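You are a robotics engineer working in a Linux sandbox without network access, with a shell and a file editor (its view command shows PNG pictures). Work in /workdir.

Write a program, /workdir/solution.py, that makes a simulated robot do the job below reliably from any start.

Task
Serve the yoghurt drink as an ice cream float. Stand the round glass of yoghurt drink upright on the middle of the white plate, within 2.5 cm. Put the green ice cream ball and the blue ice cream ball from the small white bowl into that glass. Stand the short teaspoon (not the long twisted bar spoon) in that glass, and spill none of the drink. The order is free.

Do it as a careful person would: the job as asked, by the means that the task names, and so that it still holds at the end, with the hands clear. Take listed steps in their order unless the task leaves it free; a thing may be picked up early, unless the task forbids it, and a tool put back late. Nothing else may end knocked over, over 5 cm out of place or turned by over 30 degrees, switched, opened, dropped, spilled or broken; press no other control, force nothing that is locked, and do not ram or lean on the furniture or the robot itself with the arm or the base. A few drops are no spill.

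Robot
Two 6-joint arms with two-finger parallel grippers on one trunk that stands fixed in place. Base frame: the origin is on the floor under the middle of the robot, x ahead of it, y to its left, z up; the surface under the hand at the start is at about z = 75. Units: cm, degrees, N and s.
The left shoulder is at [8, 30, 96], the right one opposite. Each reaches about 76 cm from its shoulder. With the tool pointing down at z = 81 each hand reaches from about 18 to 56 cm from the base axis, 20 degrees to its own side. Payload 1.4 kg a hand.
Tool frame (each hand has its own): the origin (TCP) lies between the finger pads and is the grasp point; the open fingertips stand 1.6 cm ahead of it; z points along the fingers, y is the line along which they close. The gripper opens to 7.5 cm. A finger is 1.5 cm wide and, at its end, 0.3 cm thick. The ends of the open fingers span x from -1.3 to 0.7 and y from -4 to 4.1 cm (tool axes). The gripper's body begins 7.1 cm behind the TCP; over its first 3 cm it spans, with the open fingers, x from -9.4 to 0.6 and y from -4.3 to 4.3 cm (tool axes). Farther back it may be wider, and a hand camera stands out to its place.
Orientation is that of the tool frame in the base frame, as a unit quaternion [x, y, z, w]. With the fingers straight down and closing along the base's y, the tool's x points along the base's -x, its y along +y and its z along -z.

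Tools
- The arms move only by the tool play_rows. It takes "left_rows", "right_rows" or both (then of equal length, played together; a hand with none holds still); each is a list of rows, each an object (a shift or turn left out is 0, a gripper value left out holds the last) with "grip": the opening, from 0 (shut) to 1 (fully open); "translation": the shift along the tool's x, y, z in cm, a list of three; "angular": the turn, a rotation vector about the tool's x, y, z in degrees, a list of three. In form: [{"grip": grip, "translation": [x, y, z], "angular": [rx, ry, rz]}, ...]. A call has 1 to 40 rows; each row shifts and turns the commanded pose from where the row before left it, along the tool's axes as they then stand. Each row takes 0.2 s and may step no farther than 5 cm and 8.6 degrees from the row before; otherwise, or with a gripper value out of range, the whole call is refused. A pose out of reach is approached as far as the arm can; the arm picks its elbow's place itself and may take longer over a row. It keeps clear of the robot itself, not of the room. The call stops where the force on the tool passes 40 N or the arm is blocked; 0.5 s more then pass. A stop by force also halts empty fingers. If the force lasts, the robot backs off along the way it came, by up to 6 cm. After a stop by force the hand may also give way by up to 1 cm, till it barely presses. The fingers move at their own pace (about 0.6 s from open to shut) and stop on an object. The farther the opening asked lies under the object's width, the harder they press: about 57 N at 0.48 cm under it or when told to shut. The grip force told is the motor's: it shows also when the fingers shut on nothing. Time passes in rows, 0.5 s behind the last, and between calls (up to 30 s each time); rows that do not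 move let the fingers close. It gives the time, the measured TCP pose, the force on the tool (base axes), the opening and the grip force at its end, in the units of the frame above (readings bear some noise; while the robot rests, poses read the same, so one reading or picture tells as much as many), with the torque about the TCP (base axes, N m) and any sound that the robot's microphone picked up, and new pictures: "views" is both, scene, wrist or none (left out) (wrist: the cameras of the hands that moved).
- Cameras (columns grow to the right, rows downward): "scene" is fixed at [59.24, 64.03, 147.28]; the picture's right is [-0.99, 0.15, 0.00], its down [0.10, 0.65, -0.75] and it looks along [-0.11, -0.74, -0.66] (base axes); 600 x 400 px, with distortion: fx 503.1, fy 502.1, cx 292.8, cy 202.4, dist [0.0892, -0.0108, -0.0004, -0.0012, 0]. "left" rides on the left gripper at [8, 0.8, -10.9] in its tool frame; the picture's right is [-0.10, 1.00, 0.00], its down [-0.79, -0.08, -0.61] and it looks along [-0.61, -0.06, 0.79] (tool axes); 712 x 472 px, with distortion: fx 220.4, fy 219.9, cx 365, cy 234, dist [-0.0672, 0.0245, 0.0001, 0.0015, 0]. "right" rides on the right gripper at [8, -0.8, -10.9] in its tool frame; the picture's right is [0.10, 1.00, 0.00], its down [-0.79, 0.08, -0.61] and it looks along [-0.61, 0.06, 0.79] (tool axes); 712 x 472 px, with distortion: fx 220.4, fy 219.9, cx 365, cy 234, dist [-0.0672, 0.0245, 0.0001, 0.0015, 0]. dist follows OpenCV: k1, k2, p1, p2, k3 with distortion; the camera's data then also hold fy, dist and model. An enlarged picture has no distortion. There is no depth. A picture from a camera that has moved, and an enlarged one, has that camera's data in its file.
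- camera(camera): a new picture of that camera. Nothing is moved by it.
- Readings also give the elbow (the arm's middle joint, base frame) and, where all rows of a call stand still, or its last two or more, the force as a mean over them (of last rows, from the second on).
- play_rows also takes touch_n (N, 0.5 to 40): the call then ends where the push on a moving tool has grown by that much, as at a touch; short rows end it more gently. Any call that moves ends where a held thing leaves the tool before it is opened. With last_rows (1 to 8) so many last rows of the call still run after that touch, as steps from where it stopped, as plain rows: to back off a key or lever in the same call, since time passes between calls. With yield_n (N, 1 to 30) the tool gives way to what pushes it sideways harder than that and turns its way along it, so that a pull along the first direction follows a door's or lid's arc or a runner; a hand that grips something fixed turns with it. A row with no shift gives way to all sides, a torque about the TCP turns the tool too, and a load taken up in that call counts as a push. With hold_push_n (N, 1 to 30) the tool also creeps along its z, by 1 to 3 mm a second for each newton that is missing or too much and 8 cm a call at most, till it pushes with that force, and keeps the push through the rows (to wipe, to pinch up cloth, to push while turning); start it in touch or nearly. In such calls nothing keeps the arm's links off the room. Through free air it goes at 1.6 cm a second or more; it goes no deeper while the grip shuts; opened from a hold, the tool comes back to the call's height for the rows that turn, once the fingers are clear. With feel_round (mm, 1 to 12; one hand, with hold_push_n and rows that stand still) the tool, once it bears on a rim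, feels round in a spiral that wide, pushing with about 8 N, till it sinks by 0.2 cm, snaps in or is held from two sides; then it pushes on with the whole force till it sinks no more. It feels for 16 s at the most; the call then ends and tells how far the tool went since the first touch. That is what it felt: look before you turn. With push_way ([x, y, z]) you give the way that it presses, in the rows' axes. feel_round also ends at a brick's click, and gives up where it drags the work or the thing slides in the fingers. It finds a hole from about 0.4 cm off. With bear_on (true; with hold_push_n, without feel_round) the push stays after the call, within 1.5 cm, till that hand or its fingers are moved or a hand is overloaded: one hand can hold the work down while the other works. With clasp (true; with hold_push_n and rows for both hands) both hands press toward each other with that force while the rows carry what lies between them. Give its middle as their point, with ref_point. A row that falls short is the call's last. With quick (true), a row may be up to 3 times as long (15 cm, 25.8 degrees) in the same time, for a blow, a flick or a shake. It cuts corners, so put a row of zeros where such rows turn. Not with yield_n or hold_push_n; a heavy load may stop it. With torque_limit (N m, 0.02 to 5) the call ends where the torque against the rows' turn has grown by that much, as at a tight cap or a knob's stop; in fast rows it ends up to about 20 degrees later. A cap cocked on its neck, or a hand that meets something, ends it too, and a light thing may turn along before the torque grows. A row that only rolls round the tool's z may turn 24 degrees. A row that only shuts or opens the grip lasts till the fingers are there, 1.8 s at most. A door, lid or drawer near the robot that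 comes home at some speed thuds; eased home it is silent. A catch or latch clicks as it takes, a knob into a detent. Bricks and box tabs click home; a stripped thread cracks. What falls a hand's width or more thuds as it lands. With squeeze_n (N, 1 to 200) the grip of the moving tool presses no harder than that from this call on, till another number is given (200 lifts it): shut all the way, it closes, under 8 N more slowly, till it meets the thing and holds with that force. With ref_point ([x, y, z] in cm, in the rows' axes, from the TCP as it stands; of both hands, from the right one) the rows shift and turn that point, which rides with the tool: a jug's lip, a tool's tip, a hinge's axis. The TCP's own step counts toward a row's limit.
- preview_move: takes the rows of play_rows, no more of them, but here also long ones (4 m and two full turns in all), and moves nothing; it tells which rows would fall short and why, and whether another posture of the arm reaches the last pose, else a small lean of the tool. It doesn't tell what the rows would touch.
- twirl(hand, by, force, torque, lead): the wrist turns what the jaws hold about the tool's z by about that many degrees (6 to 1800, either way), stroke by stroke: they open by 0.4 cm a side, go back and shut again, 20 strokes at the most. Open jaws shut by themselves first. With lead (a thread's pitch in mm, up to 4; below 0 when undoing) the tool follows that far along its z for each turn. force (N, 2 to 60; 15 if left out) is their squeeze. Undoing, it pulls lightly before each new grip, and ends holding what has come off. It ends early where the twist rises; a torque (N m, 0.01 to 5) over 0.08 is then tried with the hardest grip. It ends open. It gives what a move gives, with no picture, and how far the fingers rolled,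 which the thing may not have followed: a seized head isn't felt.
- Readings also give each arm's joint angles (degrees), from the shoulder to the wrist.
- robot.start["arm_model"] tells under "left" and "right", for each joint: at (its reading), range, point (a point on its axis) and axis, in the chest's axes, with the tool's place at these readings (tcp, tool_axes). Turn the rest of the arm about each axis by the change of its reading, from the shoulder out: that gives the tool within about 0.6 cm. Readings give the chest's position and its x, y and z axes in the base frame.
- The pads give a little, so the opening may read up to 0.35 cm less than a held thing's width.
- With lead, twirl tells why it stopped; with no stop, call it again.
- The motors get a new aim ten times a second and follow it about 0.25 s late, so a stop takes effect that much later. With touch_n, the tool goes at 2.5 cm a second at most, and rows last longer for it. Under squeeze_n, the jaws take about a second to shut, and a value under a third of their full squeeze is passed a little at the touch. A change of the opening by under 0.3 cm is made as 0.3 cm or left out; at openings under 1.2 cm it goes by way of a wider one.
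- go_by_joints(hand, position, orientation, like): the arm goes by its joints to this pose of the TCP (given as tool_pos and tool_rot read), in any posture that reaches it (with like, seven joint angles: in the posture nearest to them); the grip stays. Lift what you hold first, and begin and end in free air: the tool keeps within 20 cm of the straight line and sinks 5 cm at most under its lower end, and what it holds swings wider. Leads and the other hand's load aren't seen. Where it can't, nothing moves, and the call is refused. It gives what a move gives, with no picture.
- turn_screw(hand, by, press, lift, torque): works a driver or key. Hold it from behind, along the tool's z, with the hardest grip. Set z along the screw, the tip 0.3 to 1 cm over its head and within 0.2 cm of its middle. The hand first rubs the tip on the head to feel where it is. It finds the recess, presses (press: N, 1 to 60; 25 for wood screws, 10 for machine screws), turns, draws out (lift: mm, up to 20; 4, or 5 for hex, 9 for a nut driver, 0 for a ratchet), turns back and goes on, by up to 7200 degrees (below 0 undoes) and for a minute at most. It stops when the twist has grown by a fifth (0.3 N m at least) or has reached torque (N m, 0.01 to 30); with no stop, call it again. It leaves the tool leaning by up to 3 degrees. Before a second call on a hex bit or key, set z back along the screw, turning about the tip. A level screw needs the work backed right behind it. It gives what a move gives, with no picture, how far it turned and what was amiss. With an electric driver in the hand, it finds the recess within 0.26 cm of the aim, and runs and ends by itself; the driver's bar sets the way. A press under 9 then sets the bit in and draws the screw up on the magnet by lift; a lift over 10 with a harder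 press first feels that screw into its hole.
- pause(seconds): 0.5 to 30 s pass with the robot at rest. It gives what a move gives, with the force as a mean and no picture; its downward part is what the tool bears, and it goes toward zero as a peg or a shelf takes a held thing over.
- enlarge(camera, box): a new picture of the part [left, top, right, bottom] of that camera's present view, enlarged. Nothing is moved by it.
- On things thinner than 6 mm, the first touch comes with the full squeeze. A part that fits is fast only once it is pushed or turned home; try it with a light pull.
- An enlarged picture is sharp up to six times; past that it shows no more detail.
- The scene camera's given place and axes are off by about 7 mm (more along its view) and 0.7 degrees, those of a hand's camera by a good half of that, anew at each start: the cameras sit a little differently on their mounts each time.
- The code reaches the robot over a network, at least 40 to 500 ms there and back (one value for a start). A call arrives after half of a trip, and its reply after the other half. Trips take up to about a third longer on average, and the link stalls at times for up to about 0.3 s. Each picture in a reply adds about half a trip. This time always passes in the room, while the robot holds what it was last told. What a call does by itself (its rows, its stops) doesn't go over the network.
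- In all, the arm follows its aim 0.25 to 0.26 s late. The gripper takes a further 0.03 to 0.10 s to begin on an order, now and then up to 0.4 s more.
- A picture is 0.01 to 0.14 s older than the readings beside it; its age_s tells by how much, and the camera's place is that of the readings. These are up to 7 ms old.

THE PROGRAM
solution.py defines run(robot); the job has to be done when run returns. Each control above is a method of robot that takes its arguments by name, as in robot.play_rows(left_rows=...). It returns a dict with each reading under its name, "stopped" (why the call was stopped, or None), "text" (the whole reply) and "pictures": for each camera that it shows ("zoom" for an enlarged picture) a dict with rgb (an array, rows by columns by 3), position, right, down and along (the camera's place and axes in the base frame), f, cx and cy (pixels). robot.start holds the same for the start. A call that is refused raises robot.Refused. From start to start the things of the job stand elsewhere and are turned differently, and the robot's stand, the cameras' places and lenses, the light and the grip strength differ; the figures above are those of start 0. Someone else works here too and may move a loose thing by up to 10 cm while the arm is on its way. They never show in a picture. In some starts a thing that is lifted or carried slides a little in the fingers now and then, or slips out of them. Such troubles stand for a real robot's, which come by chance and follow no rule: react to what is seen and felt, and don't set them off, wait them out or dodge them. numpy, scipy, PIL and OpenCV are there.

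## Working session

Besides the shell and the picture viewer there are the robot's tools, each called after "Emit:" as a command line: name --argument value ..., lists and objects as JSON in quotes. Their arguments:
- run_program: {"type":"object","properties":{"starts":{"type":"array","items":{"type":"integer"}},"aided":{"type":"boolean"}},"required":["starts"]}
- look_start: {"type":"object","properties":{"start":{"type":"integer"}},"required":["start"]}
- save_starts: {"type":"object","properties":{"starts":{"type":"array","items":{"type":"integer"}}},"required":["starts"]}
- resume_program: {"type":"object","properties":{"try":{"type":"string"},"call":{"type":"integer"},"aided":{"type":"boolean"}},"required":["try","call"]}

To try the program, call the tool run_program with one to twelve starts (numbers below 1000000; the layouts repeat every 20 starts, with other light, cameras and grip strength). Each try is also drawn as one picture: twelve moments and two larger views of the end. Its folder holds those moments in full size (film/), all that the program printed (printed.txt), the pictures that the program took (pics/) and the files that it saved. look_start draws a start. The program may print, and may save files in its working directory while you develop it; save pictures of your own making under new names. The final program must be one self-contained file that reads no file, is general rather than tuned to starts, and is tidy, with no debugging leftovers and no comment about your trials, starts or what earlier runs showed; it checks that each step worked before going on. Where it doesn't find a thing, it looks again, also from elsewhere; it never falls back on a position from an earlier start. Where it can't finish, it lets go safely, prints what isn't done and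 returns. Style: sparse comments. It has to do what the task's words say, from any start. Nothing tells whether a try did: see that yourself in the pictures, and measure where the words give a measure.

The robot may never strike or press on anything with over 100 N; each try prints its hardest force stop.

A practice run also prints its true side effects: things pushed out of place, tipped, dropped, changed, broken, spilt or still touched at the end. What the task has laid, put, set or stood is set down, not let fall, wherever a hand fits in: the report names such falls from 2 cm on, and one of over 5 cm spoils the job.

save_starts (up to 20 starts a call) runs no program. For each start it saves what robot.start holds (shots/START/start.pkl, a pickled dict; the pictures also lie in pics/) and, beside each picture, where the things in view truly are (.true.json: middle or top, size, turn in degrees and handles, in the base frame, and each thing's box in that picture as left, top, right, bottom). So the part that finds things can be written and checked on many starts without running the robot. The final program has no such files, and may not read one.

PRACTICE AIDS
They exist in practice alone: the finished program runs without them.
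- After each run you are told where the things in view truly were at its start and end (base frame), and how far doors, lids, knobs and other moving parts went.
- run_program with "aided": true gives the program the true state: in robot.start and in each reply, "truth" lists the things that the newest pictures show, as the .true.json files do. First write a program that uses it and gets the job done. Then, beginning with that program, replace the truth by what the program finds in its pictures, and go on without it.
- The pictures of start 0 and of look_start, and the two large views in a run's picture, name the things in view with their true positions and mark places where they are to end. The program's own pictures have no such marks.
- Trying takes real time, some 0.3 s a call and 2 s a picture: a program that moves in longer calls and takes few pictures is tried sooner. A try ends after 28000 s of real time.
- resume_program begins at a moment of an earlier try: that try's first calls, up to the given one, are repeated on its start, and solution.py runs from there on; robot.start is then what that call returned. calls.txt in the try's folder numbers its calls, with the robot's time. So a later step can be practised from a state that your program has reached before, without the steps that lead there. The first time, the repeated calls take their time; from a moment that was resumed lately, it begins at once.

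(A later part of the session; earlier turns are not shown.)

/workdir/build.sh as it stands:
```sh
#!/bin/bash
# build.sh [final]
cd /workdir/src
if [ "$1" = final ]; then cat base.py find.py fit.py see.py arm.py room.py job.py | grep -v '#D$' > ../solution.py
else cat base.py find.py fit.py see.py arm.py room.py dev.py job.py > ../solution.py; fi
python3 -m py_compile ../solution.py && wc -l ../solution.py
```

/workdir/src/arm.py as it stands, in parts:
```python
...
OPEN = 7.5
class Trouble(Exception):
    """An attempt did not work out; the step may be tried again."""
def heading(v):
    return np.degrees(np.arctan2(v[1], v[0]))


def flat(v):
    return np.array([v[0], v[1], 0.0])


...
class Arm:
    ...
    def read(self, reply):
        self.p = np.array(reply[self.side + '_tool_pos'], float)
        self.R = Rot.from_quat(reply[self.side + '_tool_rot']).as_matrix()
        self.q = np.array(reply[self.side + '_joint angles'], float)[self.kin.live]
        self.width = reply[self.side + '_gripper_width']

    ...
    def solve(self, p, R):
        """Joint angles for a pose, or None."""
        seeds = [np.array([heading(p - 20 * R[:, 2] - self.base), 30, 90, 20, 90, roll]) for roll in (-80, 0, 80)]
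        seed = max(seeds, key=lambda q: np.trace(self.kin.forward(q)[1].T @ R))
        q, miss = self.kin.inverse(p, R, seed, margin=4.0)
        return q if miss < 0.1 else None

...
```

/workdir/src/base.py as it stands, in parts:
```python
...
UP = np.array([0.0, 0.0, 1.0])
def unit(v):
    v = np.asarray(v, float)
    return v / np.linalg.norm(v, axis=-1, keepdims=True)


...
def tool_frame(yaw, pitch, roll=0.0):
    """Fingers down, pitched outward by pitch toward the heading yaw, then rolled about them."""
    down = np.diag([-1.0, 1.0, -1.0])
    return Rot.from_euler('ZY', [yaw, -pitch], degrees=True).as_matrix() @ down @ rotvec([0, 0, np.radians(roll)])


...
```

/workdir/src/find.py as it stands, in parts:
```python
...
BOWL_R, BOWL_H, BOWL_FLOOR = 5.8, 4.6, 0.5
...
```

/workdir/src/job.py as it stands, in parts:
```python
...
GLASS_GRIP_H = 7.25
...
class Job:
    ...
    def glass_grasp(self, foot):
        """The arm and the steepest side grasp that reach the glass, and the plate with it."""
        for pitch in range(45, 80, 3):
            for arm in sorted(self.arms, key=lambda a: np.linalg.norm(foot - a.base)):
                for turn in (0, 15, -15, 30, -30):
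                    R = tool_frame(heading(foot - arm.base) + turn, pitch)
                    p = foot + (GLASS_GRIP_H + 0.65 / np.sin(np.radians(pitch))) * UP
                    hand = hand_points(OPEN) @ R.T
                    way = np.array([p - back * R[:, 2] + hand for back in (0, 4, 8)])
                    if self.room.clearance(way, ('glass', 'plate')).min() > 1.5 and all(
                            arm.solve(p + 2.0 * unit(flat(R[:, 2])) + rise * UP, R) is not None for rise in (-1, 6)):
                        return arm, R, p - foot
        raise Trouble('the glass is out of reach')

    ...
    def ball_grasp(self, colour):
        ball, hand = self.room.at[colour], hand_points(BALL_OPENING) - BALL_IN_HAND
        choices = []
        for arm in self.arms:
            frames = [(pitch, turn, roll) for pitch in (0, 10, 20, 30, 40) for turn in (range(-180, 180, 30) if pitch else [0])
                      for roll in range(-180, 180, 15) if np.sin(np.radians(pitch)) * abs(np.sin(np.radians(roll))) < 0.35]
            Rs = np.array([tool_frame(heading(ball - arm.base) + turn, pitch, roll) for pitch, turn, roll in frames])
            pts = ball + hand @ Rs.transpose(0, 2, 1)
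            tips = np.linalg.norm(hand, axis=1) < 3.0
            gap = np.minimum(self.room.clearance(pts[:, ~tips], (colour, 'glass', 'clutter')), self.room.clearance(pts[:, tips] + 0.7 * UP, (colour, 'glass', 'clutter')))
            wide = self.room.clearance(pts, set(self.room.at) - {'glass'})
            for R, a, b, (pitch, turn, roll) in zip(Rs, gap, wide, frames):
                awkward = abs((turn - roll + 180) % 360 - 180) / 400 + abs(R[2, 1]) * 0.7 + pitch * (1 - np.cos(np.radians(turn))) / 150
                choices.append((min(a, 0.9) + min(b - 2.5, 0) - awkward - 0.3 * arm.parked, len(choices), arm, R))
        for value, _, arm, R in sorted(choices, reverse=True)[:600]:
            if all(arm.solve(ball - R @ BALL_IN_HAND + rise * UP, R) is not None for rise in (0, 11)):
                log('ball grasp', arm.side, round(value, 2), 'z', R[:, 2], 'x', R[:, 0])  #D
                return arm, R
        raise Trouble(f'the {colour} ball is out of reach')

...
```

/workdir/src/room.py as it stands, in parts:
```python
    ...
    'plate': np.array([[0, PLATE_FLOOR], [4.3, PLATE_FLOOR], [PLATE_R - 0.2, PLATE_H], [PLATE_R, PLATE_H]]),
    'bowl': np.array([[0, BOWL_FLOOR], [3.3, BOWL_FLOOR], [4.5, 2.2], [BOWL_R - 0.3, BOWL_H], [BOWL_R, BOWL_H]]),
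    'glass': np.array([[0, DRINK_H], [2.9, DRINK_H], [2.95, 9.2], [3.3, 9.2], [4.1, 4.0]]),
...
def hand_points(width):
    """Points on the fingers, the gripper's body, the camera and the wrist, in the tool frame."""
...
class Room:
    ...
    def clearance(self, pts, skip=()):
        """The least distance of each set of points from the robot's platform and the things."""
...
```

```bash
cd /workdir && cat /tmp/t8.py; cat tools/util.py; cat /tmp/t3.py; ls runs
```

```text
import sys; sys.path.insert(0,'/workdir/tools')
import util
from util import *
import time
mods('find','fit','see','arm','room','job')
import itertools; util.itertools=itertools
MSG=[]
util.log=lambda *a: MSG.append(' '.join(str(x) for x in a))
class Fake: pass
for s in range(int(sys.argv[1]),20,2):
    st=pickle.load(open(f'/workdir/shots/{s}/start.pkl','rb')); T={}
    for k in (s,s+20,s+40):
        for n,t in truth(k).items(): T.setdefault(n,t)
    r=Fake(); r.start=st; J=Job(r); t0=time.time(); MSG.clear()
    for a in J.arms: a.parked=True
    at=J.room.at
    for n,m in (('plate','side plate'),('bowl','small bowl'),('glass','round glass')): at[n]=np.r_[T[m]['centre'][:2],75.]
    arm,p,R=J.vantage(at['plate'],17); out=f'{s} plate {arm.side[0]}{np.degrees(np.arccos(-R[2,2])):.0f}'
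    arm,R,grip=J.glass_grasp(at['glass']); arm.p=at['glass']+grip; arm.width=6.8
    Z,h=J.glass_route(arm,R,-grip)
    end=at['plate']+0.6*UP+grip
    out+=f" | glass {arm.side[0]} pitch {np.degrees(np.arccos(-R[2,2])):.0f} head {heading((Z@R)[:,2]):.0f} (az {heading(at['plate']-arm.base):.0f}) rise {h-end[2]:.1f} gap {J.room.clearance(end+hand_points(6.8)@(Z@R).T,('glass','plate')):.1f}"
    at['glass']=at['plate']+0.6*UP
    for c in ('green','blue'): at[c]=np.array(T[c+' ice cream ball']['centre'],float)
    t1=time.time()
    for c in ('green','blue'):
        J.ball_grasp(c); del at[c]
    t2=time.time()
    t=T['teaspoon']; c=np.r_[t['centre'][:2],75.]; w=rotvec(np.radians(t['yaw'])*UP)[:,0]
    pl=J.spoon_plan(c,w)
    if pl: out+=f" | spoon {pl[0].side[0]} slant {np.degrees(np.arccos(-pl[1][2,2])):.0f} entry {np.degrees(np.arccos(-pl[2][2,2])):.0f} turn {heading(pl[2][:,2])-heading(at['glass']-pl[0].base):.0f}"
    else:
        def stop(*a): raise Trouble('x')
        J.pick_spoon=stop
        try: J.turn_spoon(c,w)
        except Trouble as e: out+=' | '+str(e)
    print(out,f't {t1-t0:.1f} {t2-t1:.1f} {time.time()-t2:.1f}','::',' ; '.join(m.replace('ball grasp','') for m in MSG),flush=True)
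import sys,json,pickle,glob,os
sys.path.insert(0,'/workdir/src')
import numpy as np,cv2
from PIL import Image
from base import *
np.set_printoptions(precision=2,suppress=True,linewidth=180)
def loadpic(f):
    f=f[:-4] if f.endswith('.png') else f
    d=json.load(open(f+'.json')); d['rgb']=np.array(Image.open(f+'.png').convert('RGB')); return d
def load(f): return View(loadpic(f))
def draw(im,px,col=(255,0,0),s=1,closed=False):
    px=(np.asarray(px)+0.5)*s-0.5
    cv2.polylines(im,[np.round(px*16).astype(np.int32).reshape(-1,1,2)],closed,col,1,cv2.LINE_AA,4)
def dots(im,px,col=(255,0,0),s=1,r=1):
    for p in np.asarray(px).reshape(-1,2):
        p=(p+0.5)*s-0.5
        if np.all(np.abs(p)<1e5): cv2.circle(im,(int(round(p[0])),int(round(p[1]))),r,col,-1)
def big(im,s): return cv2.resize(im,None,fx=s,fy=s,interpolation=cv2.INTER_CUBIC)
def save(im,f='/tmp/a.png'): Image.fromarray(im).save(f)
def circ(c,r,n=90):
    a=np.linspace(0,2*np.pi,n); return np.c_[c[0]+r*np.cos(a),c[1]+r*np.sin(a),np.full(n,c[2])]
def mods(*names):
    G=globals()
    for n in names: exec(compile(open(f'/workdir/src/{n}.py').read(),f'/workdir/src/{n}.py','exec'),G)
    sys._getframe(1).f_globals.update({k:v for k,v in G.items() if not k.startswith('__')})
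def truth(s):
    T={}
    for c in ('scene','left','right'):
        for t in json.load(open(f'/workdir/shots/{s}/pics/000_{c}.true.json'))['things']: T.setdefault(t['name'],t)
    return T
import sys; sys.path.insert(0,'/workdir/tools')
from util import *
import time
mods('find','fit','see')
st=pickle.load(open('/workdir/shots/18/start.pkl','rb'))
v=View(st['pictures']['right']); R=Rot.from_quat(st['right_tool_rot']).as_matrix(); p=np.array(st['right_tool_pos'])
mount=dict(p=R.T@(v.p-p),R=R.T@v.R,error=np.zeros(4))
e,s=Look(st['pictures']['right'],mount,7.5).mount_error(); print(e,s); mount['error']=e
P='/workdir/runs/007_start18/pics/'
cases=[('008',7.5,glass_outline,[70.2,-5.9,75],3),('013',7.5,glass_outline,[70.2,-5.9,75],1),('017',6.95,glass_outline,[70.2,-5.9,75],1),('032',6.95,plate_outline,[34,-5,75],2),
('054',7.5,plate_outline,[34,-5,75],2),('054',7.5,glass_outline,[34.9,-4.1,75.6],2),('058',4.2,bowl_outline,[34,-24,75],5),('063',4.2,bowl_outline,[34,-24,75],1),('080',0,glass_outline,[34.9,-4.1,75.6],2)]
ims=[]
for f,w,sh,c,r in cases:
    L=Look(loadpic(P+f+'_right'),mount,w); t0=time.time()
    foot,tilt,sc=L.measure(sh,np.array(c,float),r)
    print(f,sh.__name__,foot,np.degrees(tilt),round(sc,2),'tcp',L.tcp,round(time.time()-t0,1),[round(q[1],2) for q in L.debug[1]])
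    px,n,sg,seen=L.debug[0]
    im=L.rgb.copy(); im[~L.open]//=2
    c=px[seen].mean(0); x0=int(np.clip(c[0]-160,0,392)); y0=int(np.clip(c[1]-110,0,252))
    im=big(im[y0:y0+220,x0:x0+320],2); dots(im,px[seen]-[x0,y0],s=2); ims.append(im)
save(np.vstack([np.hstack(ims[i:i+3]) for i in (0,3,6)]))
002_start2
003_start2
004_start3
005_start2
006_start18
007_start18
```

View /workdir/start0/pics/000_scene.png

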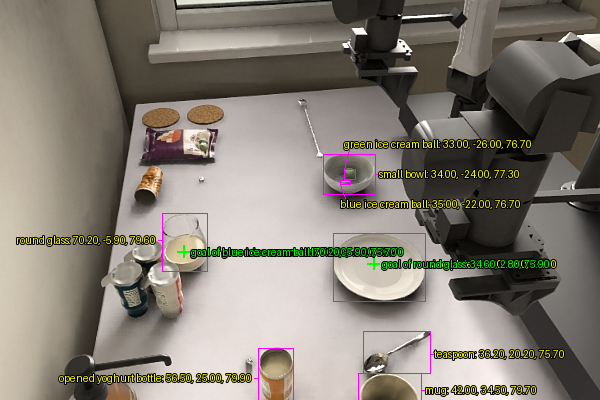

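```bash
cd /workdir && python3 - <<'E'
import re
p='src/job.py'; s=open(p).read()
old=s[s.index("        for pitch in range(45, 80, 3):"):s.index("        raise Trouble('the glass is out of reach')")]
new='''        for spare, pitch in [(1.6, pitch) for pitch in range(45, 66, 3)] + [(0.7, pitch) for pitch in range(63, 73, 3)] + [(-0.5, 72)]:
            for arm in sorted(self.arms, key=lambda a: np.linalg.norm(foot - a.base)):
                for turn in (0, 15, -15, 30, -30):
                    R = tool_frame(heading(foot - arm.base) + turn, pitch)
                    p, ahead = foot + (GLASS_GRIP_H + 0.65 / np.sin(np.radians(pitch))) * UP, unit(flat(R[:, 2]))
                    way = np.array([p - back * R[:, 2] + hand_points(OPEN) @ R.T for back in (0, 4, 8)])
                    if self.room.clearance(way, ('glass', 'plate')).min() > 1.5 and all(
                            arm.solve(p + d, R) is not None for d in (spare * ahead, (spare - 1) * ahead + 6 * UP)):
                        return arm, R, p - foot
'''
s=s.replace(old,new)
s=s.replace("awkward = abs((turn - roll + 180) % 360 - 180) / 400 + abs(R[2, 1]) * 0.7 + pitch * (1 - np.cos(np.radians(turn))) / 150",
 "awkward = abs((turn - roll + 180) % 360 - 180) / 400 + abs(R[2, 1]) * 0.7 + pitch * (1 - np.cos(np.radians(turn))) / 150 + max(pitch - 20, 0) / 40")
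open(p,'w').write(s)
p='src/room.py'; s=open(p).read()
s=s.replace("[[0, BOWL_FLOOR], [3.3, BOWL_FLOOR], [4.5, 2.2], [BOWL_R - 0.3, BOWL_H], [BOWL_R, BOWL_H]]","[[0, BOWL_FLOOR], [3.3, BOWL_FLOOR], [4.2, 1.3], [4.85, 2.3], [5.3, 3.5], [BOWL_R - 0.3, BOWL_H], [BOWL_R, BOWL_H]]")
open(p,'w').write(s)
E
(python3 /tmp/t8.py 0 > /tmp/o0 2>&1 &) ; python3 /tmp/t8.py 1 > /tmp/o1 2>&1; sleep 5; cat /tmp/o0 /tmp/o1 | sort -n
```

```text
0 plate l12 | glass r pitch 54 head 49 (az 49) rise 2.6 gap 5.3 | x t 0.2 0.2 0.5 ::  right 0.06 z [ 0.  0. -1.] x [-0.37 -0.93  0.  ] ;  right -0.04 z [ 0.24  0.24 -0.94] x [-0.82 -0.46 -0.33] ; turn spoon left -1 0 20 [0 4 0]
1 plate r12 | glass r pitch 51 head 34 (az 34) rise 2.6 gap 7.5 | x t 0.1 0.2 0.3 ::  right 0.02 z [ 0.  0. -1.] x [-0.53 -0.85  0.  ] ;  right 0.03 z [ 0.14  0.31 -0.94] x [-0.61 -0.72 -0.33] ; turn spoon left -1 0 -60 [0 0 0]
2 plate r12 | glass r pitch 54 head 80 (az 50) rise 2.6 gap 3.4 | spoon l slant 5 entry 73 turn -15 t 0.2 0.2 0.1 ::  right 0.06 z [ 0.  0. -1.] x [-0.37 -0.93  0.  ] ;  right -0.04 z [ 0.24  0.24 -0.94] x [-0.82 -0.46 -0.33]
3 plate r12 | glass r pitch 69 head 41 (az 41) rise 2.6 gap 6.8 | spoon l slant 20 entry 58 turn 0 t 0.6 0.2 0.1 ::  right 0.06 z [ 0.  0. -1.] x [-0.39 -0.92  0.  ] ;  right -0.04 z [ 0.25  0.23 -0.94] x [-0.84 -0.43 -0.33]
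4 plate r12 | glass r pitch 54 head 22 (az 32) rise 2.6 gap 5.2 | spoon l slant 25 entry 53 turn 0 t 0.2 0.2 0.1 ::  right 0.06 z [ 0.  0. -1.] x [-0.37 -0.93  0.  ] ;  right -0.04 z [ 0.24  0.24 -0.94] x [-0.82 -0.46 -0.33]
5 plate r12 | glass r pitch 54 head 33 (az 33) rise 2.6 gap 5.7 | spoon l slant 25 entry 53 turn 0 t 0.2 0.2 0.1 ::  right 0.06 z [ 0.  0. -1.] x [-0.37 -0.93  0.  ] ;  right -0.04 z [ 0.24  0.24 -0.94] x [-0.82 -0.46 -0.33]
6 plate l12 | glass l pitch 57 head -99 (az -54) rise 2.6 gap 4.7 | spoon l slant 25 entry 53 turn -30 t 0.3 0.2 0.0 ::  right 0.11 z [ 0.15  0.08 -0.98] x [-0.53 -0.84 -0.15] ;  right 0.13 z [ 0.24  0.44 -0.87] x [-0.41 -0.76 -0.5 ]
7 plate r12 | glass r pitch 69 head 33 (az 33) rise 2.6 gap 4.9 | x t 0.6 0.2 0.4 ::  right 0.06 z [ 0.  0. -1.] x [-0.39 -0.92  0.  ] ;  right -0.04 z [ 0.25  0.23 -0.94] x [-0.84 -0.43 -0.33] ; turn spoon left -1 0 -40 [0 0 0]
8 plate r12 | glass r pitch 48 head 59 (az 29) rise 2.6 gap 4.0 | spoon l slant 25 entry 53 turn 0 t 0.1 0.2 0.1 ::  right 0.07 z [ 0.  0. -1.] x [-0.46 -0.89  0.  ] ;  right -0.08 z [ 0.19  0.28 -0.94] x [-0.72 -0.61 -0.33]
9 plate l12 | glass l pitch 48 head -21 (az -21) rise 2.6 gap 13.0 | spoon l slant 25 entry 53 turn 0 t 0.1 2.8 0.1 ::  left -0.62 z [ 0.53 -0.36 -0.77] x [-0.64  0.43 -0.64] ;  right -0.56 z [ 0.3   0.16 -0.94] x [-0.48  0.88 -0.  ]
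10 plate l12 | glass l pitch 57 head -100 (az -55) rise 2.6 gap 4.5 | spoon l slant 5 entry 73 turn -30 t 0.3 0.2 0.1 ::  right 0.11 z [ 0.15  0.08 -0.98] x [-0.53 -0.84 -0.15] ;  right 0.13 z [ 0.24  0.44 -0.87] x [-0.41 -0.76 -0.5 ]
11 plate r12 | glass r pitch 51 head 46 (az 36) rise 2.6 gap 4.1 | the teaspoon is out of reach t 0.1 0.2 0.0 ::  right 0.02 z [ 0.  0. -1.] x [-0.53 -0.85  0.  ] ;  right 0.03 z [ 0.14  0.31 -0.94] x [-0.61 -0.72 -0.33]
12 plate l12 | glass l pitch 57 head -78 (az -48) rise 2.6 gap 3.6 | spoon l slant 25 entry 53 turn -30 t 0.3 0.2 0.0 ::  right 0.11 z [ 0.15  0.08 -0.98] x [-0.53 -0.84 -0.15] ;  right 0.13 z [ 0.24  0.44 -0.87] x [-0.41 -0.76 -0.5 ]
13 plate l12 | glass l pitch 57 head -50 (az -40) rise 2.6 gap 3.9 | spoon l slant 15 entry 63 turn -15 t 0.3 0.2 0.1 ::  right 0.11 z [ 0.15  0.08 -0.98] x [-0.53 -0.84 -0.15] ;  right 0.13 z [ 0.24  0.44 -0.87] x [-0.41 -0.76 -0.5 ]
14 plate r12 | glass r pitch 51 head 80 (az 50) rise 2.6 gap 5.0 | spoon l slant 25 entry 53 turn -15 t 0.2 0.2 0.0 ::  right 0.02 z [ 0.  0. -1.] x [-0.53 -0.85  0.  ] ;  right 0.03 z [ 0.14  0.31 -0.94] x [-0.61 -0.72 -0.33]
15 plate l12 | glass l pitch 57 head -39 (az -39) rise 2.6 gap 6.6 | x t 0.3 0.2 0.2 ::  right 0.11 z [ 0.15  0.08 -0.98] x [-0.53 -0.84 -0.15] ;  right 0.13 z [ 0.24  0.44 -0.87] x [-0.41 -0.76 -0.5 ] ; turn spoon left -1 0 -80 [0 0 0]
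16 plate l12 | glass r pitch 60 head 42 (az 42) rise 2.6 gap 3.6 | x t 0.3 0.2 0.2 ::  right 0.19 z [ 0.  0. -1.] x [-0.45 -0.89  0.  ] ;  right 0.04 z [ 0.2   0.28 -0.94] x [-0.74 -0.58 -0.33] ; turn spoon left 1 0 40 [0 0 0]
17 plate l12 | glass l pitch 57 head -57 (az -47) rise 2.6 gap 3.5 | spoon l slant 25 entry 53 turn -15 t 0.3 0.2 0.0 ::  right 0.11 z [ 0.15  0.08 -0.98] x [-0.53 -0.84 -0.15] ;  right 0.13 z [ 0.24  0.44 -0.87] x [-0.41 -0.76 -0.5 ]
18 plate r12 | glass r pitch 54 head 52 (az 42) rise 2.6 gap 4.1 | spoon l slant 5 entry 73 turn 0 t 0.2 0.2 0.1 ::  right 0.06 z [ 0.  0. -1.] x [-0.37 -0.93  0.  ] ;  right -0.04 z [ 0.24  0.24 -0.94] x [-0.82 -0.47 -0.33]
19 plate r12 | glass r pitch 54 head 87 (az 57) rise 2.6 gap 3.8 | x t 0.2 0.2 0.2 ::  right 0.06 z [ 0.  0. -1.] x [-0.37 -0.93  0.  ] ;  right -0.04 z [ 0.24  0.24 -0.94] x [-0.82 -0.47 -0.33] ; turn spoon right 1 -24 60 [0 0 0]
```

```bash
cd /workdir && ./build.sh
```

```text
1194 ../solution.py
```

Emit:
run_program --starts '[4,17,3]' --aided true

```text
start 4: the program ran to its end; ended at 221 s after 137 calls; force stops 0; side effects: none; picture: runs/010_start4/film.png
truly, at the start (base frame, cm): round glass middle [70.2, -5.9, 79.6], turned -90.0 degrees; side plate middle [44.4, -6.0, 76.0], turned 84.0 degrees; green ice cream ball middle [33.0, -26.0, 76.7], turned -90.0 degrees; blue ice cream ball middle [35.0, -22.0, 76.7], turned -90.0 degrees; teaspoon middle [25.3, 13.3, 75.7], turned -161.0 degrees; glass top [70.2, -5.9, 75.4], turned -90.0 degrees; mug middle [42.0, 34.5, 79.7], turned 110.0 degrees; small bowl middle [34.0, -24.0, 77.3], turned -90.0 degrees; tall glass middle [44.0, 45.0, 82.5], turned -90.0 degrees; paper straw middle [42.2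, 53.1, 85.8], turned -84.0 degrees; paper straw middle [43.5, 53.5, 85.8], turned -50.0 degrees; paper straw middle [44.2, 54.1, 85.8], turned -37.0 degrees; paper straw middle [44.7, 54.9, 85.8], turned -26.0 degrees; paper straw middle [39.5, 58.0, 85.8], turned 145.0 degrees; paper straw middle [45.0, 55.7, 85.8], turned -14.0 degrees; paper straw middle [40.2, 58.6, 85.8], turned 134.0 degrees
truly, at the end (base frame, cm): round glass middle [45.0, -5.0, 80.2], turned -77.0 degrees; side plate middle [44.3, -6.0, 76.0], turned 85.0 degrees; teaspoon middle [19.9, 6.1, 75.7], turned -154.0 degrees; glass top [45.0, -5.0, 76.0], turned -77.0 degrees; bar spoon middle [38.0, -50.0, 75.4], turned -90.0 degrees; small bowl middle [33.5, -24.1, 77.3], turned -94.0 degrees; opened yoghurt bottle middle [56.5, 25.0, 79.9], turned 80.0 degrees
truly, parts that move: window handle turns from 0 (shut) to 90 (open) degrees: 0 at the start, 0 to 0 on the way, 0 at the end
[111 160s] TROUBLE the teaspoon is not where it was
[122 188s] TROUBLE the teaspoon is not where it was
[133 212s] TROUBLE the teaspoon is not where it was
[137 220s] spent {'play_rows': (98, 806), 'camera': (39, 75)} 922

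start 17: the program ran to its end; ended at 197 s after 143 calls; force stops 0; side effects: none; picture: runs/010_start17/film.png
truly, at the start (base frame, cm): round glass middle [70.2, 4.1, 79.6], turned -90.0 degrees; side plate middle [31.0, 3.1, 76.0], turned 80.0 degrees; green ice cream ball middle [33.0, -16.0, 76.7], turned -90.0 degrees; blue ice cream ball middle [35.0, -12.0, 76.7], turned -90.0 degrees; teaspoon middle [31.3, 25.1, 75.7], turned -70.0 degrees; glass top [70.2, 4.1, 75.4], turned -90.0 degrees; bar spoon middle [38.0, -40.0, 75.4], turned -90.0 degrees; small bowl middle [34.0, -14.0, 77.3], turned -90.0 degrees; crumpled foil lid middle [67.1, -21.1, 75.4], turned -88.0 degrees; sealed ice cream pouch middle [72.2, -35.0, 76.3]; coaster middle [65.5, -50.5, 75.3], turned -70.0 degrees; squeezed yoghurt bottle middle [78.2, -18.8, 76.9], turned 170.0 degrees; mug middle [42.0, 44.5, 79.7], turned 110.0 degrees; coaster middle [77.5, -50.5, 75.3], turned -90.0 degrees
truly, at the end (base frame, cm): round glass middle [31.5, 2.0, 80.2], turned -143.0 degrees; side plate middle [31.0, 3.1, 76.0], turned 80.0 degrees; green ice cream ball middle [32.1, -3.0, 77.3], turned 121.0 degrees; teaspoon middle [32.2, 0.4, 82.6], turned 86.0 degrees; bar spoon middle [38.0, -40.0, 75.4], turned -90.0 degrees; small bowl middle [33.3, -14.6, 77.3], turned -87.0 degrees
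truly, parts that move: window handle turns from 0 (shut) to 90 (open) degrees: 0 at the start, 0 to 0 on the way, 0 at the end
[143 198s] spent {'play_rows': (103, 796), 'camera': (40, 72)} 896

start 3: the program ran to its end; ended at 206 s after 122 calls; force stops 0; side effects: none; picture: runs/010_start3/film.png
truly, at the start (base frame, cm): round glass middle [75.2, -5.9, 79.6], turned -90.0 degrees; side plate middle [37.0, -3.1, 76.0], turned -155.0 degrees; green ice cream ball middle [38.0, -26.0, 76.7], turned -90.0 degrees; blue ice cream ball middle [40.0, -22.0, 76.7], turned -90.0 degrees; teaspoon middle [33.9, 23.6, 75.7], turned -167.0 degrees; glass top [75.2, -5.9, 75.4], turned -90.0 degrees; small bowl middle [39.0, -24.0, 77.3], turned -90.0 degrees; mug middle [47.0, 34.5, 79.7], turned 110.0 degrees; opened yoghurt bottle middle [61.5, 25.0, 79.9], turned 80.0 degrees
truly, at the end (base frame, cm): round glass middle [37.9, -2.1, 80.2], turned -74.0 degrees; side plate middle [37.0, -3.1, 76.0], turned -155.0 degrees; green ice cream ball middle [37.3, -2.7, 78.6], turned -118.0 degrees; blue ice cream ball middle [39.1, -1.2, 78.6], turned 29.0 degrees; teaspoon middle [33.9, 23.6, 75.7], turned -167.0 degrees; bar spoon middle [43.0, -50.0, 75.4], turned -90.0 degrees; small bowl middle [38.6, -24.2, 77.3], turned -95.0 degrees; mug middle [47.0, 34.5, 79.7], turned 110.0 degrees
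truly, parts that move: window handle turns from 0 (shut) to 90 (open) degrees: 0 at the start, 0 to 0 on the way, 0 at the end
[106 157s] TROUBLE the teaspoon is out of reach
[112 175s] TROUBLE the teaspoon is out of reach
[118 196s] TROUBLE the teaspoon is out of reach
[122 206s] spent {'play_rows': (88, 714), 'camera': (34, 73)} 824
```

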